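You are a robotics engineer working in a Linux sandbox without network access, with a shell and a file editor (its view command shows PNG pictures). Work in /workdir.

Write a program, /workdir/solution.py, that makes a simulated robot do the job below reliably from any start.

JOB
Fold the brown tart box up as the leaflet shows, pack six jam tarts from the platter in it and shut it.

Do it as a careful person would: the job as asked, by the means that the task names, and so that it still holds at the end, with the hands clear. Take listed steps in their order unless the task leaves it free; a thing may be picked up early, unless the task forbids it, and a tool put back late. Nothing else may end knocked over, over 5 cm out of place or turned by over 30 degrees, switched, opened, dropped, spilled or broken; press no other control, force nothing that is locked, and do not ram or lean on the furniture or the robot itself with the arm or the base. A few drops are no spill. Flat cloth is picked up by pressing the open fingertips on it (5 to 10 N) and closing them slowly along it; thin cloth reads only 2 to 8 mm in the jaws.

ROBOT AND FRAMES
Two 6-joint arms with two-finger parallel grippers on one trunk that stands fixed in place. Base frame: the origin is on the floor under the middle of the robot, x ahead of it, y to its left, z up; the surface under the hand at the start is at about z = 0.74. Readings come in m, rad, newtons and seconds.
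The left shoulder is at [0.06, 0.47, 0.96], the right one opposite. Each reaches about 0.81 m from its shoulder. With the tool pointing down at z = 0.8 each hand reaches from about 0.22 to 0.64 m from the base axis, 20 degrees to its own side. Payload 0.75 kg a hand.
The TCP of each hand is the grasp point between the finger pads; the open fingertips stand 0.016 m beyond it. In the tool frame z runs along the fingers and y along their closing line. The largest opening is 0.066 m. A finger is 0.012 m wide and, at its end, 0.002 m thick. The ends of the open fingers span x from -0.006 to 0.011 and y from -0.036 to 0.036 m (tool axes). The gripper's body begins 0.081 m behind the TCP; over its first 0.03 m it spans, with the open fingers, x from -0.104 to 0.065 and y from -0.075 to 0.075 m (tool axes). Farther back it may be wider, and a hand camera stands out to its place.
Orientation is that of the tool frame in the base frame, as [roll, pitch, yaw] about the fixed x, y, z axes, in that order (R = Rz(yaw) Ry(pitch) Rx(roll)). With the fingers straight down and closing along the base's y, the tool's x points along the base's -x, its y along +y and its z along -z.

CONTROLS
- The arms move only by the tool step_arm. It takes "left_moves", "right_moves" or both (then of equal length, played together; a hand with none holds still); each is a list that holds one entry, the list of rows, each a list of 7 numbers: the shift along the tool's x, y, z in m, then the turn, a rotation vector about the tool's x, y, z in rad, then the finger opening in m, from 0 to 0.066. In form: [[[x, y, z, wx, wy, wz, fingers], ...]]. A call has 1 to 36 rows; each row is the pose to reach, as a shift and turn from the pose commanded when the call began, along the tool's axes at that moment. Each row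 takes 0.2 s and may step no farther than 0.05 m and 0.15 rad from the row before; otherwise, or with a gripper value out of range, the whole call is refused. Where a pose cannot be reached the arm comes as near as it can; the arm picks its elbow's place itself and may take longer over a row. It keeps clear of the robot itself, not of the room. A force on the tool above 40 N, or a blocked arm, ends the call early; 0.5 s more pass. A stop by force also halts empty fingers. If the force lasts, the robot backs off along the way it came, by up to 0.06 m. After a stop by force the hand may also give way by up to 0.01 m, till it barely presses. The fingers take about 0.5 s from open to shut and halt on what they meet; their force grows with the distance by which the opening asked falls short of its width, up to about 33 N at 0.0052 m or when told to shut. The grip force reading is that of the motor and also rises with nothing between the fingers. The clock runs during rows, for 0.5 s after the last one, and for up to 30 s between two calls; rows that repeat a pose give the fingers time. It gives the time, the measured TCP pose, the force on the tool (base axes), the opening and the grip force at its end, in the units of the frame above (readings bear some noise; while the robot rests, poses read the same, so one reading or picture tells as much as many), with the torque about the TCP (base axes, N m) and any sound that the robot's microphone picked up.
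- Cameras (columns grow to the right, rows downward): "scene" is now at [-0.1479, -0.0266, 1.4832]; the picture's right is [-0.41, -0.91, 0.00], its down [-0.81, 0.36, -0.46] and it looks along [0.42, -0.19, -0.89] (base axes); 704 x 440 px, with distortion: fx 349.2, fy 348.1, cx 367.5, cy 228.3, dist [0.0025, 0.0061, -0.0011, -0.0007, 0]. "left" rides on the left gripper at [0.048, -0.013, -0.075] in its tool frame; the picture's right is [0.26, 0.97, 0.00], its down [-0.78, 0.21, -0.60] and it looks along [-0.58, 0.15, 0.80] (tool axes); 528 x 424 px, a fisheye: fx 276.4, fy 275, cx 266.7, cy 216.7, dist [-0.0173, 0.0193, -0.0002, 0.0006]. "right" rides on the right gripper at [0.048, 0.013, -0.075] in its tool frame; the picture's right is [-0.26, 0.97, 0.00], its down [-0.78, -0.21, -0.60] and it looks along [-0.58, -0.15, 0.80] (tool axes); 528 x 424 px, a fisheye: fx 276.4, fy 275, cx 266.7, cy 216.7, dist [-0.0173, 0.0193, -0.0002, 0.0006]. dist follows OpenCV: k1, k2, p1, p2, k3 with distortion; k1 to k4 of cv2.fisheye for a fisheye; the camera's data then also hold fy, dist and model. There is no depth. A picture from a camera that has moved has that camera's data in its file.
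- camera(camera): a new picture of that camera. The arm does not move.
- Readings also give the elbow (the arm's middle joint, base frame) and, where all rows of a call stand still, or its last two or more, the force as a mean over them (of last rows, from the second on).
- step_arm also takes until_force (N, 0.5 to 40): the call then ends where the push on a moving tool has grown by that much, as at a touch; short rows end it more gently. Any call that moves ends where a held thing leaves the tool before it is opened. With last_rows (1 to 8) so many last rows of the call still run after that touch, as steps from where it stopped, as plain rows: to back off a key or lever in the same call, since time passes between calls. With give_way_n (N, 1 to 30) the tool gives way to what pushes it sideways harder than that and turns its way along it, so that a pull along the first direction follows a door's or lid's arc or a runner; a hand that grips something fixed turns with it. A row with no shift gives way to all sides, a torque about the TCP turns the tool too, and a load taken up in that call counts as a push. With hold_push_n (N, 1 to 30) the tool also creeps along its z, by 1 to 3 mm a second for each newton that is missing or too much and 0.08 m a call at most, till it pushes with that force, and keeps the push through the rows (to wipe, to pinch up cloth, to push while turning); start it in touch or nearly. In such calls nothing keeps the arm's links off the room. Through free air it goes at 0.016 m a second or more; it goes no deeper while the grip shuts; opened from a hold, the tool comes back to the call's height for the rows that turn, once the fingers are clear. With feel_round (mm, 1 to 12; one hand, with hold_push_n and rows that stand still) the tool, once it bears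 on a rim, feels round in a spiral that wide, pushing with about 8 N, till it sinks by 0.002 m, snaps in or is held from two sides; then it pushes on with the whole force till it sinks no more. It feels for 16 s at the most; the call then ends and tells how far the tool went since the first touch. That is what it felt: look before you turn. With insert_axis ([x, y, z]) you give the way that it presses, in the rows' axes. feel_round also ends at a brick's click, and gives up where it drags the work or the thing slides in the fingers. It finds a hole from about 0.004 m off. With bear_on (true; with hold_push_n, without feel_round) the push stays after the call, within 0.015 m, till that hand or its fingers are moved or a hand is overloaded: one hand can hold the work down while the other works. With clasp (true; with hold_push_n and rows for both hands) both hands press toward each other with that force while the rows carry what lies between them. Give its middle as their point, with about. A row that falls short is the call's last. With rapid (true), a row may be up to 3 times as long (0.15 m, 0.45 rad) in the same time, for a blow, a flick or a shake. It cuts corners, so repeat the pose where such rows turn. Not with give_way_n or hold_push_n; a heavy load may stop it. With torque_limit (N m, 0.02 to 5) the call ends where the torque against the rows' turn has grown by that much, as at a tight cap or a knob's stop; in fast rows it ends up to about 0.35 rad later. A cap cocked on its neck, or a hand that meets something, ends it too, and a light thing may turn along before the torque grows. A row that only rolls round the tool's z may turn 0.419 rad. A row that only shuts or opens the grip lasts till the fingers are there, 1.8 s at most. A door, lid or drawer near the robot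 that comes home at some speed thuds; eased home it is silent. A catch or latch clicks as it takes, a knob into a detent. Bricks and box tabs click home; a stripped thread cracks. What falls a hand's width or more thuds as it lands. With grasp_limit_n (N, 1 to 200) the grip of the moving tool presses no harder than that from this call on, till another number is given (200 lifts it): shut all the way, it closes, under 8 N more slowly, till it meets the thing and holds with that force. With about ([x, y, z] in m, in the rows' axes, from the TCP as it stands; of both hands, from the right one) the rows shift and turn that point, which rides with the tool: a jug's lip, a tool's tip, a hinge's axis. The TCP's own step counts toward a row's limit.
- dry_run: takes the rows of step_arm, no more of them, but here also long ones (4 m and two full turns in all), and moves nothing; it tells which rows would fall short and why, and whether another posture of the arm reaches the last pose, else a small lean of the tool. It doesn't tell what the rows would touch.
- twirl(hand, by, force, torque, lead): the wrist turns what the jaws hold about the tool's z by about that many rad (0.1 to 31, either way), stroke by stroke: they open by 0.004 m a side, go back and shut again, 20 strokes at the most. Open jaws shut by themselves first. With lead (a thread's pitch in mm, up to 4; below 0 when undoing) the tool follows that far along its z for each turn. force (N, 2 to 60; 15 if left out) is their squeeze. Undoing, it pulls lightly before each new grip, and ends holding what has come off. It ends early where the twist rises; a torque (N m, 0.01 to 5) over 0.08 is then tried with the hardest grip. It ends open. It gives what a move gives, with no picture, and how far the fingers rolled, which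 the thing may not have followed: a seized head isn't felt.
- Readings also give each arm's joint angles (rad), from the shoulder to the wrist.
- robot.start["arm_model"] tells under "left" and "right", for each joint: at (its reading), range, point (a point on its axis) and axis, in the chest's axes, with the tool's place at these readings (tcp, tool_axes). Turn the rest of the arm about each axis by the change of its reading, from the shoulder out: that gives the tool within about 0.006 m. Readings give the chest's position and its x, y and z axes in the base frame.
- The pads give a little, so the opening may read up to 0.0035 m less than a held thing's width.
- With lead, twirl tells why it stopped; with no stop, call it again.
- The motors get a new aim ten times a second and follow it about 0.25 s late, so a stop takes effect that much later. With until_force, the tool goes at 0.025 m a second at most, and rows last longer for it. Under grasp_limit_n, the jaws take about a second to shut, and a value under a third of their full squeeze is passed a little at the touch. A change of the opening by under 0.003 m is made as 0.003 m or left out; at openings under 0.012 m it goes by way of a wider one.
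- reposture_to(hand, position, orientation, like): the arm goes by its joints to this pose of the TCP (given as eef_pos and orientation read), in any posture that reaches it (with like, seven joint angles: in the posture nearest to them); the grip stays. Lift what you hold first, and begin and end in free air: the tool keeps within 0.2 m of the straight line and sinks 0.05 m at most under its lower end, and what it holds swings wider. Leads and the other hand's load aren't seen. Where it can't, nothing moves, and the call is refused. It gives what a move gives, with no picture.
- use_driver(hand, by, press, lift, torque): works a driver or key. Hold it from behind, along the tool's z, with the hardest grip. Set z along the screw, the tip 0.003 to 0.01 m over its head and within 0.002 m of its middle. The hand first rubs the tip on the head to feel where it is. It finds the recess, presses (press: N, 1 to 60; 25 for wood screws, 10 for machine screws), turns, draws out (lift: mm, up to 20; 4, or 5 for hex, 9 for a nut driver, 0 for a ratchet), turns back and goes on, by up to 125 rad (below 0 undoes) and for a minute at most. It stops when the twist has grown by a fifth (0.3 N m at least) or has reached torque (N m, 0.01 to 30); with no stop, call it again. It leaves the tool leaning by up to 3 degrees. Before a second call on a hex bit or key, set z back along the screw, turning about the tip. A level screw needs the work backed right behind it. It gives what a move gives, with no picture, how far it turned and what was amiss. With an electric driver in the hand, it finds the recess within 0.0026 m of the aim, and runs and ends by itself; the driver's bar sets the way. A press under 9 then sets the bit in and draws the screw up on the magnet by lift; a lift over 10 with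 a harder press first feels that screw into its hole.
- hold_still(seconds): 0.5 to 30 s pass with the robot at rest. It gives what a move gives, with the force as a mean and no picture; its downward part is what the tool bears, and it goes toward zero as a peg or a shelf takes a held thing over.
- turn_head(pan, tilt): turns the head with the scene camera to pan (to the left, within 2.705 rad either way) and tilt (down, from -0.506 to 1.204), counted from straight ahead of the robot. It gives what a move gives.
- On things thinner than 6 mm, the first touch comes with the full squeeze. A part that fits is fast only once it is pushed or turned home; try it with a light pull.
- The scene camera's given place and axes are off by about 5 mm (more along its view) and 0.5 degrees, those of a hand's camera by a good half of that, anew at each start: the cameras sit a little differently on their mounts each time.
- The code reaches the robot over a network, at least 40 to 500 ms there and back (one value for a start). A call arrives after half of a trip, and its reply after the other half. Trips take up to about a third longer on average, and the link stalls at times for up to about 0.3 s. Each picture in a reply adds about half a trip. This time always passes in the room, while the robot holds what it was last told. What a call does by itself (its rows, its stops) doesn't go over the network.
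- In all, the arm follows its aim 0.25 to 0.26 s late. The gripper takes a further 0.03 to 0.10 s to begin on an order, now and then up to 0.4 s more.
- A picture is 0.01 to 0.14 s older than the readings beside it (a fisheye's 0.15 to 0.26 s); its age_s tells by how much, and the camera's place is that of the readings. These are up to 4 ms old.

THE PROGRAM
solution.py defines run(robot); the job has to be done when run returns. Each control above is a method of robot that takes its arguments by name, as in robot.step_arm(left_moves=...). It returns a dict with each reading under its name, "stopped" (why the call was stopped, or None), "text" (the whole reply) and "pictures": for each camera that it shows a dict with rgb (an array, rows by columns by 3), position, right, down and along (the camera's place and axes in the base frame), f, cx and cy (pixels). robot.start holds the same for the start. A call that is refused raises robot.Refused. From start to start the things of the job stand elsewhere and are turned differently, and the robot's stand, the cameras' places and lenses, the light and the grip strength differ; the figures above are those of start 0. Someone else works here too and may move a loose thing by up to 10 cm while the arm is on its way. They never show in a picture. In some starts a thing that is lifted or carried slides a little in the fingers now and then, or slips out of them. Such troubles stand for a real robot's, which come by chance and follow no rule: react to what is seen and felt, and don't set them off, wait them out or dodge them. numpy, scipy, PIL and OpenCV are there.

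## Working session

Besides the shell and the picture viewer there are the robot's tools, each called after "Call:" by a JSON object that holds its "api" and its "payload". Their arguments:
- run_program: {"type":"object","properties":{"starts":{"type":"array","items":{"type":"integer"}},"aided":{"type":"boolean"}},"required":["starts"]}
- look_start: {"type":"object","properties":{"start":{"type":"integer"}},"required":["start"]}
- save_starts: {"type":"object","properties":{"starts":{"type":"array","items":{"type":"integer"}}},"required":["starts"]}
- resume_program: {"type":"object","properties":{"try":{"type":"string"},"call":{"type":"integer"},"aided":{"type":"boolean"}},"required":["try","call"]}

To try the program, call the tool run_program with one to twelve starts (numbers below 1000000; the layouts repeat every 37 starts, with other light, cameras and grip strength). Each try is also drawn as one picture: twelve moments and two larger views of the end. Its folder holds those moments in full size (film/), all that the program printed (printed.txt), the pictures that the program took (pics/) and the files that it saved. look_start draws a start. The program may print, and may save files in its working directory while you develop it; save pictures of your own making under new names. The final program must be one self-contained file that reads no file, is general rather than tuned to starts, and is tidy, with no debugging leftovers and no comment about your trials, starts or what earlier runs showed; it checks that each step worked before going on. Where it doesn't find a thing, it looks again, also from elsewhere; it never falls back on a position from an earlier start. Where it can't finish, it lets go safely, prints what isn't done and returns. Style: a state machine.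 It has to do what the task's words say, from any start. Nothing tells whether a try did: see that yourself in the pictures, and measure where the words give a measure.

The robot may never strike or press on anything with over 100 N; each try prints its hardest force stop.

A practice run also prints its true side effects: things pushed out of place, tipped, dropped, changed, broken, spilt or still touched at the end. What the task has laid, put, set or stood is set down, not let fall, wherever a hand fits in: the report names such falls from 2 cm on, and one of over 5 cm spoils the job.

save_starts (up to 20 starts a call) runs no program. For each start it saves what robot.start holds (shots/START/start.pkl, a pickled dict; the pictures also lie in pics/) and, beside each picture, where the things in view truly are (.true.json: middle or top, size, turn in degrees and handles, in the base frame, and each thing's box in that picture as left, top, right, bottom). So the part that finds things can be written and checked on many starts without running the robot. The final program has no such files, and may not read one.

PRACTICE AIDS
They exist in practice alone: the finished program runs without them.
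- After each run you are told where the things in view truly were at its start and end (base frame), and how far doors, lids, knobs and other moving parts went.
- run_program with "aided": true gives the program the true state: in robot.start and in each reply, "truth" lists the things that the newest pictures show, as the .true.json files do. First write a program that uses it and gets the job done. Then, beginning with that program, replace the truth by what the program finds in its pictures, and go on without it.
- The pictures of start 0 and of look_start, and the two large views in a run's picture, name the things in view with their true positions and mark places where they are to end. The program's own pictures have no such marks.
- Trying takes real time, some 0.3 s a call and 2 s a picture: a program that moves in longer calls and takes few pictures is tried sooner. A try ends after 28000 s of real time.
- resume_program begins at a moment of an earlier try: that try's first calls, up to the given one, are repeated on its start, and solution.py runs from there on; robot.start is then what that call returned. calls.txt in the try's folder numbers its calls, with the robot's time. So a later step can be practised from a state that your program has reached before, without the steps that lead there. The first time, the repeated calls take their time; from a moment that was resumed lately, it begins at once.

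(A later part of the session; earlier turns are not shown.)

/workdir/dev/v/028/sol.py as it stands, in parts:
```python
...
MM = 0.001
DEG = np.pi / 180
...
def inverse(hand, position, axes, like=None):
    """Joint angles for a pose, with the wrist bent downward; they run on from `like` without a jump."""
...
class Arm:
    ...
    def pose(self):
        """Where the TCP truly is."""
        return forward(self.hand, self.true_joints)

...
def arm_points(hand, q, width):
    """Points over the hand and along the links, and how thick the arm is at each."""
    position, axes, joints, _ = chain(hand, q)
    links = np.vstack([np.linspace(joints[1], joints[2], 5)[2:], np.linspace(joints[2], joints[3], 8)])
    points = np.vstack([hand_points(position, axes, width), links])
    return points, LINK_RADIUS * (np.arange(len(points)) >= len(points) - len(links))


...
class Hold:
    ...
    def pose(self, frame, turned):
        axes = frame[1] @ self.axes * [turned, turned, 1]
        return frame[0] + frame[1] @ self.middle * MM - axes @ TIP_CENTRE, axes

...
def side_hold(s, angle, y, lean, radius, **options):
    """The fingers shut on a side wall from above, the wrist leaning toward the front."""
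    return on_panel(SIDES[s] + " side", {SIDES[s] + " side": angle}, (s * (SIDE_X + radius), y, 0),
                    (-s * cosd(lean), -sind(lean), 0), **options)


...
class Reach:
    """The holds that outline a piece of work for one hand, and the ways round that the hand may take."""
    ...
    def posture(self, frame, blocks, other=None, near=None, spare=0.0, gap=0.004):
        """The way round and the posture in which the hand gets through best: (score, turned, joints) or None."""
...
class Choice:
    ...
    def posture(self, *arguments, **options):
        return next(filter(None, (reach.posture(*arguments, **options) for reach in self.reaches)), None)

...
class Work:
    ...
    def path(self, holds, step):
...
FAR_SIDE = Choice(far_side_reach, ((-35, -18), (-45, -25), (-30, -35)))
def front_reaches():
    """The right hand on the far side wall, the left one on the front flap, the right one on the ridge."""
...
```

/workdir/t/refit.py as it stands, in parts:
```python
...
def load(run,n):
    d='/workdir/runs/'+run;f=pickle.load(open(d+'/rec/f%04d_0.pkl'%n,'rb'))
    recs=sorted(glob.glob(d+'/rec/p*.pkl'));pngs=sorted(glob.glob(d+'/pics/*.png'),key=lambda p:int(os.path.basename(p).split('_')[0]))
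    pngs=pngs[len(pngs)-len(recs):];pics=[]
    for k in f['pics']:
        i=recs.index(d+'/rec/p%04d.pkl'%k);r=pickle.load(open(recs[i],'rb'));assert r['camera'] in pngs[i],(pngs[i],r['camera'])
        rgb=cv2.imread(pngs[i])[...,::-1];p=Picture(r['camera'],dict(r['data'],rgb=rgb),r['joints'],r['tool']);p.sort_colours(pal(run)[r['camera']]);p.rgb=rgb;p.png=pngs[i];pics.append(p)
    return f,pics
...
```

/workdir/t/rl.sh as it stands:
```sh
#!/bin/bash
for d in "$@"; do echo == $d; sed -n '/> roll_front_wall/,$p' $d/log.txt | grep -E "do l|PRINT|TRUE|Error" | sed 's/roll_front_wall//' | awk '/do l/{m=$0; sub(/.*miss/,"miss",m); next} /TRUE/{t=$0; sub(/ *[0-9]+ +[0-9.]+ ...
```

Call:
{"api": "resume_program", "payload": {"try": "166_start91", "call": 391, "aided": true}}

```text
start 91: the program ran to its end; ended at 622 s after 64 calls; force stops 0; side effects: tart box front is still touched; tart box inner is still touched; picture: runs/172_start91/film.png
truly, at the start (base frame, m): brown tart box middle [0.438, -0.087, 0.741], turned 179.0 degrees; jam tart middle [0.363, 0.246, 0.761], turned 160.0 degrees; brown tart box inside top [0.438, -0.089, 0.743], turned 179.0 degrees; jam tart middle [0.557, 0.246, 0.761], turned 162.0 degrees; jam tart middle [0.482, 0.208, 0.761], turned 120.0 degrees; jam tart middle [0.524, 0.322, 0.761], turned 150.0 degrees; jam tart middle [0.441, 0.285, 0.761], turned 137.0 degrees; jam tart middle [0.398, 0.167, 0.761], turned -163.0 degrees; brown tart box right side middle [0.32, -0.085, 0.741], turned to 0.0 degrees (shut 90.0, open 0.0); brown tart box right front ear middle [0.322, 0.04, 0.741], turned to 0.0 degrees (shut 90.0, open 0.0); platter middle [0.461, 0.245, 0.745], turned 116.0 degrees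; brown tart box right back ear middle [0.318, -0.208, 0.741], turned to 0.0 degrees (shut 90.0, open 0.0); brown tart box front wall middle [0.44, 0.036, 0.741], turned to -0.0 degrees (shut 90.0, open 0.0); brown tart box wall top middle [0.44, 0.061, 0.741], turned to 0.0 degrees (shut 90.0, open 0.0); brown tart box inner wall middle [0.441, 0.085, 0.741], turned to 0.0 degrees (shut 90.0, open 0.0); brown tart box back wall middle [0.436, -0.21, 0.741], turned to -0.0 degrees (shut 90.0, open 0.0)
truly, at the end (base frame, m): brown tart box middle [0.422, -0.198, 0.747], turned 171.0 degrees; brown tart box inside top [0.422, -0.2, 0.748], turned 171.0 degrees; jam tart middle [0.557, 0.246, 0.761], turned 162.0 degrees; jam tart middle [0.482, 0.208, 0.761], turned 120.0 degrees; jam tart middle [0.524, 0.322, 0.761], turned 150.0 degrees; jam tart middle [0.441, 0.285, 0.761], turned 137.0 degrees; brown tart box left back ear middle [0.478, -0.306, 0.773], turned to 86.8 degrees (shut 90.0, open 0.0); brown tart box wall top middle [0.438, -0.099, 0.786], turned to 57.7 degrees (shut 90.0, open 0.0); brown tart box inner wall middle [0.438, -0.103, 0.767], turned to 121.4 degrees (shut 90.0, open 0.0); brown tart box front wall middle [0.439, -0.097, 0.763], turned to 90.6 degrees (shut 90.0, open 0.0); brown tart box left side middle [0.518, -0.212, 0.768], turned to 90.7 degrees (shut 90.0, open 0.0); brown tart box right side middle [0.326, -0.181, 0.768], turned to 87.4 degrees (shut 90.0, open 0.0); brown tart box back wall middle [0.403, -0.317, 0.762], turned to 24.5 degrees (shut 90.0, open 0.0); brown tart box left front ear middle [0.506, -0.111, 0.763], turned to 90.0 degrees (shut 90.0, open 0.0); brown tart box left lid wing middle [0.494, -0.442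, 0.815], turned to 0.0 degrees (shut 90.0, open 0.0); brown tart box right back ear middle [0.335, -0.284, 0.774], turned to 85.7 degrees (shut 90.0, open 0.0)
truly, parts that move: brown tart box right side turns from 90 (shut) to 0 (open) degrees: 0 at the start, 0 to 91.2 on the way, 87.4 at the end; brown tart box right front ear turns from 90 (shut) to 0 (open) degrees: 0 at the start, 0 to 90 on the way, 90 at the end; brown tart box right back ear turns from 90 (shut) to 0 (open) degrees: 0 at the start, 0 to 85.7 on the way, 85.7 at the end; brown tart box front wall turns from 90 (shut) to 0 (open) degrees: -0 at the start, -0 to 90.7 on the way, 90.6 at the end; brown tart box wall top turns from 90 (shut) to 0 (open) degrees: 0 at the start, 0 to 57.7 on the way, 57.7 at the end; brown tart box inner wall turns from 90 (shut) to 0 (open) degrees: 0 at the start, 0 to 126.1 on the way, 121.4 at the end; brown tart box back wall turns from 90 (shut) to 0 (open) degrees: -0 at the start, -0 to 25 on the way, 24.5 at the end; brown tart box left front ear turns from 90 (shut) to 0 (open) degrees: 62.1 at the start, 62.1 to 90 on the way, 90 at the end
```

```bash
cd /workdir; N=20 t/rl.sh runs/172_*; grep "fit sl" runs/172_*/log.txt | cut -c1-200
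```

```text
== runs/172_start91
 fro13 top1 inn58 fs75 ffe62 ns71 nfe64 tip [-60.9 177.7   4.6] box [-0.9 -3.  -0.5  0. ] miss [-0.7  1.6 -1.8] w 65.7/66 sq 0 F [-3.  2.  3.]
 fro20 top2 inn65 fs74 ffe62 ns71 nfe64 tip [-56.9 155.5  13.6] box [-0.9 -3.  -0.5  0. ] miss [ 3.4  4.2 -0.1] w 65.5/66 sq 0 F [ 2.  0. -1.]
 fro33 top2 inn60 fs74 ffe63 ns71 nfe64 tip [-56.6 149.3  21.8] box [-1.9 -4.   0.5  0. ] miss [ 3.7  5.1 -0.6] w 65.5/66 sq 0 F [ 3.  1. -2.]
 fro51 top2 inn59 fs74 ffe75 ns66 nfe70 tip [-57.6 135.7  32.2] box [-1.9 -6.   0.5  0. ] miss [2.8 4.5 0.8] w 65.5/66 sq 0 F [-5. 12.  4.]
 fro82 top2 inn58 fs74 ffe87 ns66 nfe86 tip [-56.8 111.6  40.3] box [-1.9 -6.   0.5  0. ] miss [3.3 0.9 2.2] w 65.9/66 sq 1 F [-3.  8.  2.]
 fro39 top2 inn58 fs74 ffe68 ns66 nfe64 tip [-66.7 153.8  53.3] box [-1.  -4.4 -0.3  0. ] miss [-0.6  0.7 -1. ] w 65.7/66 sq 0 F [-2.  3.  1.]
 fro69 top4 inn75 fs74 ffe82 ns66 nfe80 tip [-66.3 110.2  53.9] box [-1.  -4.4 -0.3  0. ] miss [-1.3 -0.3 -0.5] w 65.9/66 sq 1 F [-2.  6.  3.]
 fro91 top6 inn82 fs90 ffe90 ns91 nfe90 tip [-63.8  80.6  53.2] box [-1.  -4.4 -0.3  0. ] miss [-1.8 -0.2 -0.6] w 42.0/42 sq 1 F [-5.  8.  6.]
 fro91 top8 inn101 fs90 ffe90 ns91 nfe90 tip [-62.6  75.4  46.4] box [-1.  -4.4 -0.3  0. ] miss [-0.9 -1.5 -0.7] w 41.8/41 sq 0 F [-4.  6.  6.]
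 fro83 top7 inn100 fs90 ffe89 ns80 nfe88 tip [-62.8  77.9  47.8] box [-1.  -4.4 -0.3  0. ] miss [-0.5 -0.1  2.9] w 65.1/66 sq 1 F [ 3. -4.  2.]
 fro87 top8 inn107 fs90 ffe89 ns82 nfe89 tip [-65.2  75.8  42.1] box [-2.  -4.4 -0.3  0. ] miss [-3.3 -1.6 -0.2] w 33.8/34 sq 1 F [-3.  4.  6.]
 fro90 top23 inn126 fs91 ffe90 ns86 nfe90 tip [-63.6  83.8  27.7] box [-2.  -4.4 -0.3  0. ] miss [-1.6 -6.1  5. ] w 18.9/10 sq 10 F [-2.  2.  7.]
 fro91 top44 inn125 fs91 ffe90 ns87 nfe90 tip [-63.6  91.3  26.6] box [-2.  -4.4 -0.3  0. ] miss [-1.6 -2.5  0.4] w 11.1/0 sq 20 F [ 1. -1.  6.]
 fro91 top51 inn124 fs91 ffe90 ns87 nfe90 tip [-63.7  93.3  25.8] box [-2.  -4.4 -0.3  0. ] miss [-1.7 -1.6 -0.3] w 8.8/0 sq 33 F [ 1. -0.  6.]
 402  564.6   fit sl [98. 92.] at [ 424.9 -192.    -9.5] err [0.9 3.  0.5]  fro13/13 inn58/58 bac24/25 fs70/75 ffe59/62 fbe87/87 ns71 nfe64/64 nbe85
 402  564.6   fit sl [98. 93.] at [ 424.9 -191.9   -9.5] err [0.9 3.1 0.5]  fro13/13 inn58/58 bac24/25 fs70/75 ffe65/62 fbe87/87 ns71 nfe64/64 nbe85
 424  583.2   fit sl [95. 87.] at [ 424.  -193.6   -8.7] err [1.  4.4 0.3]  fro41/40 inn58/58 bac24/24 fs70/74 ffe68/68 fbe87/87 ns68 nfe69/64 nbe85/86
 424  583.2   fit sl [96. 86.] at [ 424.  -193.6   -8.6] err [1.  4.4 0.4]  fro41/40 inn58/58 bac24/24 fs73/74 ffe68/68 fbe87/87 ns68 nfe69/64 nbe85/86
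```

```bash
cd /workdir && cat t/common.py t/sol.py | head -30; cat > t/both.py <<'EOF'
import sys,glob,pickle,os
sys.path.insert(0,sorted(glob.glob('/workdir/dev/v/*'))[-1])
import sol
from sol import *
np.set_printoptions(precision=2,suppress=True,linewidth=200)
for f in sys.argv[1:]:
    try: n,job=pickle.load(open(f,'rb'))
    except Exception as e: print(f,e);continue
    sc=job.scene;out=[]
    L=front_reaches()[1];alone=L.posture(sc.frame,sc.obstacles)
    pick=FAR_SIDE.pick(sc)[0]
    for way,reach in zip(FAR_SIDE.ways,FAR_SIDE.reaches):
        for t in (1,-1):
            b=Reach('right',reach.holds,(t,)).posture(sc.frame,sc.obstacles)
            if not b: continue
            q=inverse('right',*side_hold(1,78,*way,13).pose(sc.frame,t),b[2]);o=arm_points('right',q,0.002)
            g=next((g for g in (0.02,0.012,0.004,0,-0.004,-0.01,-0.02) if L.posture(sc.frame,[],o,gap=g)),None)
            out.append('%s%s t%d s%.2f gap %s'%('*' if way==pick else '',way,t,b[0],g))
    print(f.split('/')[-3],os.path.basename(f)[:4],(sc.estimate.place/[MM,MM,DEG]).round(),'L',alone and round(alone[0],2),' | '.join(out))
EOF
python t/both.py runs/166_*/ck/*close_front* $(for d in runs/15[125]_*; do ls $d/ck/*close_front* 2>/dev/null | head -1; done)
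```

```text
import os,sys,pickle,glob,time,json
os.system('python /workdir/build.py /workdir/t/sol.py');sys.path.insert(0,'/workdir/t')
from sol import *
np.set_printoptions(precision=1,suppress=True,linewidth=220)
TN={'left side':'far side','right side':'near side','left front ear':'far front ear','right front ear':'near front ear','left back ear':'far back ear','right back ear':'near back ear','front wall':'front','wall top':'top','inner wall':'inner','back wall':'back','lid':'lid','lid flap':'flap','left lid wing':'far wing','right lid wing':'near wing'}
def overlay(rgb,sight,s=1.5,crop=True):
    p=sight.picture
    if p.camera=='scene': s*=2
    im=cv2.resize(np.array(rgb),None,fx=s,fy=s,interpolation=cv2.INTER_CUBIC)
    for u,m,o in zip(sight.pixels,sight.strength,sight.outline):
        cv2.circle(im,tuple(int(round(a)) for a in (u+.5)*s-.5),1,((0,0,255) if o else (0,255,255)) if m>.15 else (255,255,255) if m==0 else (255,0,0),-1)
    if p.camera=='scene':
        c=(np.median(sight.pixels,0)*s).astype(int);w,h=int(264*s/2),int(212*s/2)
        im=cv2.copyMakeBorder(im,h,h,w,w,0)[c[1]:c[1]+2*h,c[0]:c[0]+2*w][h//2:h//2+h,w//2:w//2+w]
    return im
def grid(ims,cols,out='/tmp/m.png'):
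    h=max(i.shape[0] for i in ims);w=max(i.shape[1] for i in ims);W=np.zeros((h*((len(ims)+cols-1)//cols),w*cols,3),np.uint8)
    for k,i in enumerate(ims): W[h*(k//cols):h*(k//cols)+i.shape[0],w*(k%cols):w*(k%cols)+i.shape[1]]=i
    cv2.imwrite(out,W[...,::-1])
import collections
import copy
import itertools

import cv2
import numpy as np
from scipy.linalg import block_diag
from scipy.spatial import cKDTree
from scipy.spatial.transform import Rotation

# ---------------------------------------------------------------- geometryTraceback (most recent call last):
  File "/workdir/t/both.py", line 17, in <module>
    g=next((g for g in (0.02,0.012,0.004,0,-0.004,-0.01,-0.02) if L.posture(sc.frame,[],o,gap=g)),None)
  File "/workdir/t/both.py", line 17, in <genexpr>
    g=next((g for g in (0.02,0.012,0.004,0,-0.004,-0.01,-0.02) if L.posture(sc.frame,[],o,gap=g)),None)
                                                                  ~~~~~~~~~^^^^^^^^^^^^^^^^^^^^^
  File "/workdir/dev/v/028/sol.py", line 1273, in posture
    slack, room = min(map(joint_margin, path)), clearance(hand, path, widths, blocks, other).min()
                                                ~~~~~~~~~^^^^^^^^^^^^^^^^^^^^^^^^^^^^^^^^^^^
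  File "/workdir/dev/v/028/sol.py", line 1108, in clearance
    gaps = np.min([block.distance(points) for block in blocks], axis=0)
    return _wrapreduction(a, np.minimum, 'min', axis, None, out,
                          keepdims=keepdims, initial=initial, where=where)
    return ufunc.reduce(obj, axis, dtype, out, **passkwargs)
           ~~~~~~~~~~~~^^^^^^^^^^^^^^^^^^^^^^^^^^^^^^^^^^^^^
ValueError: zero-size array to reduction operation minimum which has no identity
```

Call:
{"api": "resume_program", "payload": {"try": "166_start94", "call": 350, "aided": true}}

```text
start 94: the program ran to its end; ended at 733 s after 70 calls; force stops 0; side effects: tart box front is still touched; tart box inner is still touched; picture: runs/173_start94/film.png
truly, at the start (base frame, m): brown tart box middle [0.407, -0.183, 0.741], turned 149.0 degrees; jam tart middle [0.454, 0.107, 0.761], turned -79.0 degrees; brown tart box inside top [0.407, -0.184, 0.743], turned 149.0 degrees; jam tart middle [0.381, 0.154, 0.761], turned -102.0 degrees; jam tart middle [0.356, 0.273, 0.761], turned -77.0 degrees; jam tart middle [0.306, 0.206, 0.761], turned -89.0 degrees; jam tart middle [0.426, 0.229, 0.761], turned -119.0 degrees; jam tart middle [0.504, 0.177, 0.761], turned -42.0 degrees; brown tart box right front ear middle [0.37, -0.015, 0.741], turned to 0.0 degrees (shut 90.0, open 0.0); brown tart box right side middle [0.306, -0.123, 0.741], turned to 0.0 degrees (shut 90.0, open 0.0); brown tart box front wall middle [0.47, -0.077, 0.741], turned to -0.0 degrees (shut 90.0, open 0.0); brown tart box wall top middle [0.483, -0.055, 0.741], turned to 0.0 degrees (shut 90.0, open 0.0); brown tart box inner wall middle [0.495, -0.034, 0.741], turned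 to 0.0 degrees (shut 90.0, open 0.0); brown tart box right back ear middle [0.244, -0.228, 0.741], turned to 0.0 degrees (shut 90.0, open 0.0); platter middle [0.405, 0.191, 0.745], turned -123.0 degrees; brown tart box back wall middle [0.345, -0.289, 0.741], turned to -0.0 degrees (shut 90.0, open 0.0)
truly, at the end (base frame, m): brown tart box middle [0.413, -0.193, 0.745], turned 173.0 degrees; jam tart middle [0.454, 0.107, 0.761], turned -79.0 degrees; brown tart box inside top [0.413, -0.194, 0.746], turned 173.0 degrees; jam tart middle [0.381, 0.154, 0.761], turned -102.0 degrees; jam tart middle [0.306, 0.206, 0.761], turned -89.0 degrees; jam tart middle [0.426, 0.229, 0.761], turned -119.0 degrees; jam tart middle [0.504, 0.177, 0.761], turned -42.0 degrees; brown tart box left back ear middle [0.472, -0.299, 0.769], turned to 88.9 degrees (shut 90.0, open 0.0); brown tart box wall top middle [0.426, -0.094, 0.787], turned to 55.5 degrees (shut 90.0, open 0.0); brown tart box inner wall middle [0.425, -0.098, 0.767], turned to 122.2 degrees (shut 90.0, open 0.0); brown tart box front wall middle [0.426, -0.091, 0.763], turned to 90.7 degrees (shut 90.0, open 0.0); brown tart box left side middle [0.508, -0.204, 0.767], turned to 90.7 degrees (shut 90.0, open 0.0); brown tart box right side middle [0.316, -0.18, 0.767], turned to 87.4 degrees (shut 90.0, open 0.0); brown tart box back wall middle [0.398, -0.313, 0.758], turned to 24.6 degrees (shut 90.0, open 0.0); brown tart box left front ear middle [0.494, -0.103, 0.763], turned to 90.0 degrees (shut 90.0, open 0.0); brown tart box left lid wing middle [0.491, -0.435, 0.81], turned to 0.6 degrees (shut 90.0, open 0.0)
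truly, parts that move: brown tart box right front ear turns from 90 (shut) to 0 (open) degrees: 0 at the start, 0 to 90.8 on the way, 90 at the end; brown tart box right side turns from 90 (shut) to 0 (open) degrees: 0 at the start, -0.1 to 128.8 on the way, 87.4 at the end; brown tart box front wall turns from 90 (shut) to 0 (open) degrees: -0 at the start, -0 to 90.7 on the way, 90.7 at the end; brown tart box wall top turns from 90 (shut) to 0 (open) degrees: 0 at the start, 0 to 55.5 on the way, 55.5 at the end; brown tart box inner wall turns from 90 (shut) to 0 (open) degrees: 0 at the start, 0 to 126.3 on the way, 122.2 at the end; brown tart box right back ear turns from 90 (shut) to 0 (open) degrees: 0 at the start, 0 to 164.7 on the way, 88.1 at the end; brown tart box back wall turns from 90 (shut) to 0 (open) degrees: -0 at the start, -2.4 to 24.8 on the way, 24.6 at the end; brown tart box left front ear turns from 90 (shut) to 0 (open) degrees: -0 at the start, -1.3 to 90.1 on the way, 90 at the end
```

```bash
cd /workdir; ls; ls src; cat src/l_front.py
```

```text
__pycache__
build.py
dev
lg.sh
lgu.sh
mk.py
pics
runs
shots
solution.py
src
start0
t
a_geometry.py
b_box.py
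c_pictures.py
d_things.py
e_estimate.py
f_motion.py
g_room.py
h_holds.py
i_scene.py
j_placing.py
k_tray.py
l_front.py
m_lid.py
n_tarts.py
o_machine.py
# ---------------------------------------------------------------- the double front wall

# The left hand first pushes the front wall up against the ears, with one finger behind it, so that it springs back
# only half way.  A row holds the front fold, how far the fingertip reaches down past the wall's top, the hand's
# lean outward and sideways, its twist, and the push.
LIFT = np.array([(19, 8, 25, 2, 2, 0.5), (28, 8, 25, 6, 4, 2), (42, 9, 25, 12, 7, 3.5), (62, 11, 22, 16, 10, 4),
                 (88, 11, 16, 20, 12, 4)])
# The left hand rolls the curled flap up and over with one fingertip, pushes the near side wall in with the other,
# and then turns about the first until it stands astride the wall.  A row holds the front, top and inner folds,
# the fingertip's radius on the inner wall and its x, the hand's lean outward and sideways, its twist, the opening,
# the push on the inner wall and the push across the box.
ROLL = np.array([(15, 1, 57, 17.5, -66, 37, 10, 2, 66, 0, 0),
                 (19, 3, 75, 17.5, -66, 33, 16, 6, 66, 2.3, 0),
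                 (32, 5, 84, 17.5, -66, 26, 26, 13, 66, 4, 0),
                 (60, 6, 87, 18, -65, 16, 34, 18, 66, 4.5, 0),
                 (61, 6, 87, 18, -62, 16, 36, 18, 42, 4.5, 1.2),
                 (90, 6, 88, 20, -62, 16, 34, 18, 42, 5, 1.2),
                 (90, 9, 105, 22, -62, 17, 28, 20, 41, 7, 1.2),
                 (90, 9, 107, 23, -62, 18, 24, 15, 62, 7, 0),
                 (90, 9, 107, 23, -62, 22, 18, -30, 66, 7, 0),
                 (90, 9, 107, 23, -62, 26, 14, -90, 66, 7, 0),
                 (90, 9, 110, 23, -62, 27, 14, -90, 34, 7, 0)])
# Then it closes on the wall: the top and inner folds, the radius, the leans, the outer pad's gap and the push.
TUCK = np.array([(9, 110, 25, 27, 14, 4, 7), (15, 130, 26, 22, 15, 1, 8), (30, 135, 26, 13, 18, 0, 8),
                 (57, 123, 26, 5, 21, 1, 7), (57, 123, 22, 4, 21, 1, 10)])


def on_inner_wall(front, top, inner, radius):
    """The y and z of a point on the inner wall's outer face."""
    total = front + top + inner
    return ((FRONT_Y, 1.5) + 43 * heading(front) + 6.8 * heading(front + top) + radius * heading(total)
            + 1.5 * heading(total - 90))


def roll_axes(out, side, twist):
    return -unit([-np.tan(side * DEG), np.tan(out * DEG), 1]), rot_z(twist * DEG) @ EX


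def lift_hold(front, depth, out, side, twist, push):
    behind = 6.5 + depth * np.tan(max(20, front + out - 90) * DEG)
    tip = (FRONT_Y, 1.5) + 50 * heading(front) - depth * heading(90 - out) + behind * heading(-out)
    return Hold(np.r_[-60, tip], *roll_axes(out, side, twist), 66, 1, push=np.r_[0, push * heading(front + 100)])


def lift_holds(front):
    """The holds of the lift, from before the front wall as it stands."""
    rows = [[np.interp(front + 4, LIFT[:, 0], column) for column in LIFT.T]]
    rows += [row for row in LIFT if row[0] > rows[0][0] + 2]
    return [lift_hold(*rows[0]).moved(22 * EY).but(push=0)] + through(rows, lift_hold, 4)


def roll_hold(front, top, inner, radius, x, out, side, twist, width, push, across, lead=0):
    total, (along, closing) = front + top + inner, roll_axes(out, side, twist)
    normal = np.r_[0, heading(total - 90)]
    tip = np.r_[x, on_inner_wall(front, top, inner, radius)]
    tip += (lead + 5 * abs(tool_axes(along, closing)[:, 0] @ normal)) * normal
    return Hold(tip, along, closing, width, 1, push=np.r_[across, push * heading(min(total + 78, 262))])


def tuck_hold(top, inner, radius, out, side, gap, push):
    (y, z), (along, closing) = on_inner_wall(90, top, inner, radius), leaning(out, side)
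    return Hold((-62, y, z), along, -closing, (FRONT_Y + 1.5 + gap - y) / cosd(out), 1, push=-push * EZ)


def astride(width, x=-50, z=9, gap=0, out=7, side=23, **options):
    """The left fingers astride the front wall, with the outer pad's end at a gap from it."""
    along, closing = leaning(out, side)
    return Hold((x, FRONT_Y + 1.5 + gap, z), along, -closing, width, -1, **options)


def ridge_hold(z, push=0):
    """Both right fingertips side by side on the front wall's top."""
    return Hold((48, FRONT_Y - 4.7, z), -unit([np.tan(6 * DEG), np.tan(2 * DEG), 1]), rot_z(122 * DEG) @ EY, 12,
                push=push)


def far_side_reach(y, lean):
    first = side_hold(1, 78, y, lean, 13).opened(26)
    return Reach("right", [first.drawn_back(55), first, side_hold(1, 91, y, lean, 13)])


FAR_SIDE = Choice(far_side_reach, ((-35, -18), (-45, -25), (-30, -35)))


def front_reaches():
    """The right hand on the far side wall, the left one on the front flap, the right one on the ridge."""
    first = lift_holds(15)[0]
    return [FAR_SIDE,
            Reach("left", [first.drawn_back(65), first] + [roll_hold(*row) for row in ROLL[2:]]
                  + [tuck_hold(*TUCK[-1]), astride(10, out=3), astride(38, gap=6), astride(30, gap=6).drawn_back(70)]),
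            Reach("right", [ridge_hold(100), ridge_hold(45)])]


def through(rows, hold, count=5):
    return [hold(*row) for a, b in zip(rows, rows[1:]) for row in [*blend(a, b, count), b]]


def roll_rows(angles):
    """The rows of the roll, begun from the folds as they stand."""
    rows = ROLL.copy()
    rows[0, :3] = [angles[fold] for fold in ("front", "top", "inner")]
    rows[1:, :3] = np.maximum(rows[1:, :3], rows[0, :3] + (2, 0, 8))
    for lean in (5, 6, 7):
        rows[:3, lean] = np.interp(rows[:3, :3].sum(1), ROLL[:4, :3].sum(1), ROLL[:4, lean])
    return rows


def lift_front_wall(scene, left):
    left.approach(lift_holds(scene.angles["front"])[0].drawn_back(65))
    holds = lift_holds(scene.angles["front"])
    left.arrive(holds[0])
    scene.expect({"front": (42, 9), "near side": (scene.angles["near side"], 3),
                  **{ear_name(s, 1): (scene.angles[ear_name(s, 1)] + 4, 5) for s in SIDES}})
    for k in range(0, len(holds) - 1, 6):
        left.do(holds[k + 1:k + 7], step=0.008)
    clear = lift_hold(40, 0, 25, 16, 8, 0).moved(12 * EY)
    left.do([lift_hold(*LIFT[-2]).but(push=0), clear, clear.drawn_back(50)], rest=0, step=0.012)


def roll_front_wall(scene):
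    """Raises the front wall over the ears and folds its inner wall down; returns the left hand, which clamps both."""
    grip, reach = FAR_SIDE.pick(scene)

    def far_side_hold(angle):
        return side_hold(1, angle, *grip, 13, push=36)

    scene.park("left")
    right, side = Work(scene, reach), max(scene.angles["far side"] + 4, 75)
    first = far_side_hold(min(side, scene.angles["far side"] + 8))
    right.approach(first.opened(26).drawn_back(55))
    right.arrive(first.opened(26))
    right.take_card(first)
    right.do([far_side_hold(side)] * 2, rest=2)

    left = Work(scene, front_reaches()[1])
    if scene.angles["front"] < 36:
        lift_front_wall(scene, left)
    left.approach(roll_hold(*roll_rows(scene.angles)[0], lead=12).drawn_back(55))
    rows = roll_rows(scene.angles)
    left.arrive(roll_hold(*rows[0], lead=12))
    scene.expect({"front": (50, 15), "top": (15, 15), "inner": (70, 18), "near side": (scene.angles["near side"], 6),
                  **{ear_name(s, 1): (scene.angles[ear_name(s, 1)] + 4, 6) for s in SIDES}})
    left.do(through(rows[:4], roll_hold, 4))
    right.frame = left.frame
    right.do([far_side_hold(a) for a in steps(side, 91, 5)])
    lag = 0.0       # how much farther in the hand is sent, so that its fingertip stays well on the inner wall
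    for part, count in ((rows[3:6], 4), (rows[5:7], 4), (rows[6:9], 5), (rows[8:], 5)):
        holds = through(part, roll_hold, count)
        left.do([hold.moved(-lag * EY) for hold in holds])
        miss = left.fingertip() - holds[-1].middle
        if miss[2] < -8:
            left.let_go(66, 55)
            raise Slip("the left hand slid off the inner wall")
        lag = np.clip(lag + miss[1] + 2, 0, 7)
    left.do(through(TUCK[:4], tuck_hold), 12)
    last = tuck_hold(*TUCK[-1])
    left.do([last.but(grip=19)] * 2 + [last.but(grip=0)] * 5)
    for _ in range(5):
        if left.width > 10.5:
            left.do([last.but(grip=0)] * 5)
    if not 7 < left.width < 17:
        raise Trouble("the inner wall didn't fold down against the front wall")
    right.do([far_side_hold(90)], rest=0)
    right.let_go(26, 55)
    scene.expect({"front": (90, 1), "top": (55, 3), "inner": (123, 3), "far side": (88, 2), "near side": (87, 2),
                  "far front ear": (90, 1), "near front ear": (90, 1)})
    return left


class RidgePress:
    """The right hand pressing on the front wall's narrow top, steered so that it stays there."""

    def __init__(self, scene):
        self.work, self.offset = Work(scene, front_reaches()[2]), np.zeros(3)
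        self.work.approach(ridge_hold(100), look=False)

    def land(self):
        self.work.look(5 * MM)
        self.work.arrive(ridge_hold(57))
        self.offset[:] = 0
        self.press(12, 22, 30)

    def press(self, *pushes):
        for push in pushes:
            hold = ridge_hold(47.5, push)
            self.work.do([hold.moved(self.offset)] * 2)
            tip = self.work.fingertip()
            if tip[2] < 42:
                self.work.do([hold.but(push=0).moved(-8 * EY), ridge_hold(100)], rest=2)
                raise Slip("the right hand slid off the front wall")
            self.offset[:2] = np.clip(self.offset[:2] - 0.8 * (tip - hold.middle)[:2], -5, 5)

    def lift(self):
        self.work.do([ridge_hold(47.5, 16).moved(self.offset), ridge_hold(52), ridge_hold(100)], rest=2)


def latch_front_wall(scene, left):
    """Works the tabs down into their slots; True once they have clicked home.

    While the right hand presses, each squeeze of the left brings the tabs over the slots and each easing lets
    them sink."""
    ridge, firm = RidgePress(scene), astride(9.8, out=3, grip=0)
    scene.rig.heard = ""
    for landing in range(3):
        try:
            ridge.land()
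            left.frame = scene.frame
            if landing == 0:
                width = left.width + 6
                left.do([astride(width, -62, 24, out=4, side=21)] * 3)
                left.do([astride(width, x, z, 1, 3, push=-5 * EZ) for x, z in ((-56, 16), (-50, 9))], rest=2)
            for pushes in ((37, 44), (44,), (48,), (52,), (52,)):
                if "click" not in scene.rig.heard:
                    left.do([firm] * 6)
                    ridge.press(*pushes)
                    left.do([astride(12, out=3)] * 4)
            if "click" in scene.rig.heard:
                left.do([astride(30, gap=8)] * 3)
                ridge.press(48, 54)
                ridge.lift()
                left.do([astride(30, gap=8).drawn_back(70)], rest=2)
                return True
            left.do([firm] * 6)
            ridge.lift()
        except Slip:
            left.do([left.last.but(grip=0)] * 4)
    return False
```

```bash
cd /workdir; cat t/both.py; cat src/g_room.py; diff dev/src_165/l_front.py src/l_front.py; for f in src/*.py; do cmp $f dev/src_165/$(basename $f); done
```

```text
import sys,glob,pickle,os
sys.path.insert(0,sorted(glob.glob('/workdir/dev/v/*'))[-1])
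import sol
from sol import *
np.set_printoptions(precision=2,suppress=True,linewidth=200)
for f in sys.argv[1:]:
    try: n,job=pickle.load(open(f,'rb'))
    except Exception as e: print(f,e);continue
    sc=job.scene;out=[]
    L=front_reaches()[1];alone=L.posture(sc.frame,sc.obstacles)
    pick=FAR_SIDE.pick(sc)[0]
    for way,reach in zip(FAR_SIDE.ways,FAR_SIDE.reaches):
        for t in (1,-1):
            b=Reach('right',reach.holds,(t,)).posture(sc.frame,sc.obstacles)
            if not b: continue
            q=inverse('right',*side_hold(1,78,*way,13).pose(sc.frame,t),b[2]);o=arm_points('right',q,0.002)
            g=next((g for g in (0.02,0.012,0.004,0,-0.004,-0.01,-0.02) if L.posture(sc.frame,[],o,gap=g)),None)
            out.append('%s%s t%d s%.2f gap %s'%('*' if way==pick else '',way,t,b[0],g))
    print(f.split('/')[-3],os.path.basename(f)[:4],(sc.estimate.place/[MM,MM,DEG]).round(),'L',alone and round(alone[0],2),' | '.join(out))
# ---------------------------------------------------------------- keeping clear

def lattice(low, high, spacing=25):
    """Points (m) over the faces of a block that is given in mm."""
    ticks = [np.linspace(a, b, int(abs(b - a) / spacing) + 2) for a, b in zip(low, high)]
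    points = np.array(list(itertools.product(*ticks)))
    return points[((points == low) | (points == high)).any(1)] * MM


HAND_BODY = np.vstack([lattice((-21, -76, -99), (28, 76, -76)), lattice((-40, -28, -135), (10, 28, -99), 40),
                       lattice((-115, -22, -135), (-62, 22, -95)), lattice((42, -23, -92), (63, 23, -71), 50),
                       lattice((-25, -30, -215), (25, 30, -160), 60)])
FINGER = np.array([(x0 + (x1 - x0) * t, y0 + (y1 - y0) * t, 16.2 - 68.2 * t) for t in np.linspace(0, 1, 11)
                   for x0, x1 in ((-1, -29), (9.3, 26)) for y0, y1 in ((0, 4), (3, 26))]) * MM
TIP_CENTRE = np.array([4.15, 0, 16.2]) * MM
LINK_RADIUS = 0.035


def hand_points(position, axes, width):
    finger = FINGER + [0, width / 2, 0]
    return position + np.vstack([finger, finger * [1, -1, 1], HAND_BODY]) @ axes.T


def arm_points(hand, q, width):
    """Points over the hand and along the links, and how thick the arm is at each."""
    position, axes, joints, _ = chain(hand, q)
    links = np.vstack([np.linspace(joints[1], joints[2], 5)[2:], np.linspace(joints[2], joints[3], 8)])
    points = np.vstack([hand_points(position, axes, width), links])
    return points, LINK_RADIUS * (np.arange(len(points)) >= len(points) - len(links))


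class Block:
    """An obstacle."""

    def __init__(self, centre, axes, half):
        self.centre, self.axes, self.half = np.asarray(centre, float), axes, np.asarray(half, float)

    def distance(self, points):
        beyond = abs((points - self.centre) @ self.axes) - self.half
        return np.linalg.norm(np.maximum(beyond, 0), axis=-1) + np.minimum(beyond.max(-1), 0)


class Tart:
    """A tart that stands at a spot, as an obstacle."""

    def __init__(self, spot):
        self.spot = spot

    def distance(self, points):
        offset = points - self.spot - TART_HEIGHT / 2 * EZ
        beyond = np.stack([np.hypot(offset[..., 0], offset[..., 1]) - TART_RADIUS,
                           abs(offset[..., 2]) - TART_HEIGHT / 2], -1)
        return np.linalg.norm(np.maximum(beyond, 0), axis=-1) + np.minimum(beyond.max(-1), 0)


TABLE = Block((0, 0, TABLE_Z - 0.5), np.eye(3), (2, 2, 0.5))
SHOULDER_PLATE = Block((-0.115, 0, 0.832), np.eye(3), (0.3, 0.65, 0.013))


def box_blocks(poses, margin=0.0):
    blocks = []
    for name, (r, t) in poses.items():
        low, high = PANELS[name].outline.min(0), PANELS[name].outline.max(0)
        blocks.append(Block(t + r @ [*(low + high) / 2, 0], r, np.r_[(high - low) / 2, HALF_CARD] + margin))
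    return blocks


def box_points(poses):
    """Points along the edges of the box's panels."""
    return np.vstack([EDGE_POINT[EDGE_PANEL == i][::3] @ poses[name][0].T + poses[name][1]
                      for i, name in enumerate(NAMES)])


def clearance(hand, postures, width, blocks, other=None):
    """For each posture, how near the arm comes to the blocks, to the other arm and, fingers apart, to the table."""
    arms = [arm_points(hand, q, w) for q, w in zip(postures, np.broadcast_to(width, len(postures)))]
    points, thick = np.array([a[0] for a in arms]), arms[0][1]
    gaps = np.min([block.distance(points) for block in blocks], axis=0)
    body = slice(2 * len(FINGER), None)
    gaps[:, body] = np.minimum(gaps[:, body], points[:, body, 2] - TABLE_Z)
    if other is not None:
        apart, nearest = cKDTree(other[0]).query(points)
        gaps = np.minimum(gaps, apart - other[1][nearest] - 0.012)
    return (gaps - thick).min(1)


def find_route(hand, start, goal, width, blocks, other):
    """A free way between two postures: direct, or drawn back or raised at the ends, or by way of a rest pose."""
    def lead_outs(q):
        position, axes = forward(hand, q)
        ways = [[]]
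        for shift in (-0.05 * axes[:, 2], 0.07 * EZ, 0.07 * EZ - 0.05 * axes[:, 2], 0.16 * EZ,
                      0.14 * EZ - 0.08 * unit((position - shoulder(hand)) * [1, 1, 0])):
            way = follow(hand, q, line((position, axes), (position + shift, axes), 0.04))
            if way is not None and abs(np.diff([q] + way, axis=0)).max() < 0.5:
                ways.append(way)
        return ways

    ends = clearance(hand, [start, goal], width, blocks, other)
    high = [inverse(hand, np.array([x, SIDE[hand] * y, 1.06]), DOWN) for x, y in ((0.33, 0.4), (0.3, 0.2))]
    routes = []
    for out, back, via in itertools.product(lead_outs(start), lead_outs(goal), [None] + high):
        a, b = ([start] + out)[-1], ([goal] + back)[-1]
        stops = [a, b] if via is None else [a, np.r_[via[:3], (a[3] + b[3]) / 2, via[4], (a[5] + b[5]) / 2], b]
        length = len(out) + len(back) + 9 * abs(np.diff(stops, axis=0)).max(1).sum()
        routes.append((length, out, stops, ([goal] + back)[-2::-1] if back else []))
    routes.sort(key=lambda route: route[0])
    for berth, (_, out, stops, back) in itertools.product((0.03, 0.015), routes):
        route = out + [q for a, b in zip(stops, stops[1:]) for q in swing(hand, a, b)] + back
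        growth = np.arange(len(route)) * berth / 7.5
        needed = np.minimum(berth, np.minimum(ends[0] + growth, ends[1] + growth[::-1]) - 0.002)
        if (clearance(hand, route, width, blocks, other) > needed).all():
            return route
    raise Trouble(f"the {hand} hand finds no free way")
2a3,7
> # The left hand first pushes the front wall up against the ears, with one finger behind it, so that it springs back
> # only half way.  A row holds the front fold, how far the fingertip reaches down past the wall's top, the hand's
> # lean outward and sideways, its twist, and the push.
> LIFT = np.array([(19, 8, 25, 2, 2, 0.5), (28, 8, 25, 6, 4, 2), (42, 9, 25, 12, 7, 3.5), (62, 11, 22, 16, 10, 4),
>                  (88, 11, 16, 20, 12, 4)])
29a35,51
> def roll_axes(out, side, twist):
>     return -unit([-np.tan(side * DEG), np.tan(out * DEG), 1]), rot_z(twist * DEG) @ EX
> 
> 
> def lift_hold(front, depth, out, side, twist, push):
>     behind = 6.5 + depth * np.tan(max(20, front + out - 90) * DEG)
>     tip = (FRONT_Y, 1.5) + 50 * heading(front) - depth * heading(90 - out) + behind * heading(-out)
>     return Hold(np.r_[-60, tip], *roll_axes(out, side, twist), 66, 1, push=np.r_[0, push * heading(front + 100)])
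> 
> 
> def lift_holds(front):
>     """The holds of the lift, from before the front wall as it stands."""
>     rows = [[np.interp(front + 4, LIFT[:, 0], column) for column in LIFT.T]]
>     rows += [row for row in LIFT if row[0] > rows[0][0] + 2]
>     return [lift_hold(*rows[0]).moved(22 * EY).but(push=0)] + through(rows, lift_hold, 4)
> 
> 
31,32c53
<     total = front + top + inner
<     along, closing = -unit([-np.tan(side * DEG), np.tan(out * DEG), 1]), rot_z(twist * DEG) @ EX
---
>     total, (along, closing) = front + top + inner, roll_axes(out, side, twist)
66c87
<     first = roll_hold(*ROLL[0], lead=12)
---
>     first = lift_holds(15)[0]
68c89
<             Reach("left", [first.drawn_back(55), first] + [roll_hold(*row) for row in ROLL[2:]]
---
>             Reach("left", [first.drawn_back(65), first] + [roll_hold(*row) for row in ROLL[2:]]
86a108,119
> def lift_front_wall(scene, left):
>     left.approach(lift_holds(scene.angles["front"])[0].drawn_back(65))
>     holds = lift_holds(scene.angles["front"])
>     left.arrive(holds[0])
>     scene.expect({"front": (42, 9), "near side": (scene.angles["near side"], 3),
>                   **{ear_name(s, 1): (scene.angles[ear_name(s, 1)] + 4, 5) for s in SIDES}})
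>     for k in range(0, len(holds) - 1, 6):
>         left.do(holds[k + 1:k + 7], step=0.008)
>     clear = lift_hold(40, 0, 25, 16, 8, 0).moved(12 * EY)
>     left.do([lift_hold(*LIFT[-2]).but(push=0), clear, clear.drawn_back(50)], rest=0, step=0.012)
> 
> 
102a136,137
>     if scene.angles["front"] < 36:
>         lift_front_wall(scene, left)
src/l_front.py dev/src_165/l_front.py differ: byte 107, line 3
```

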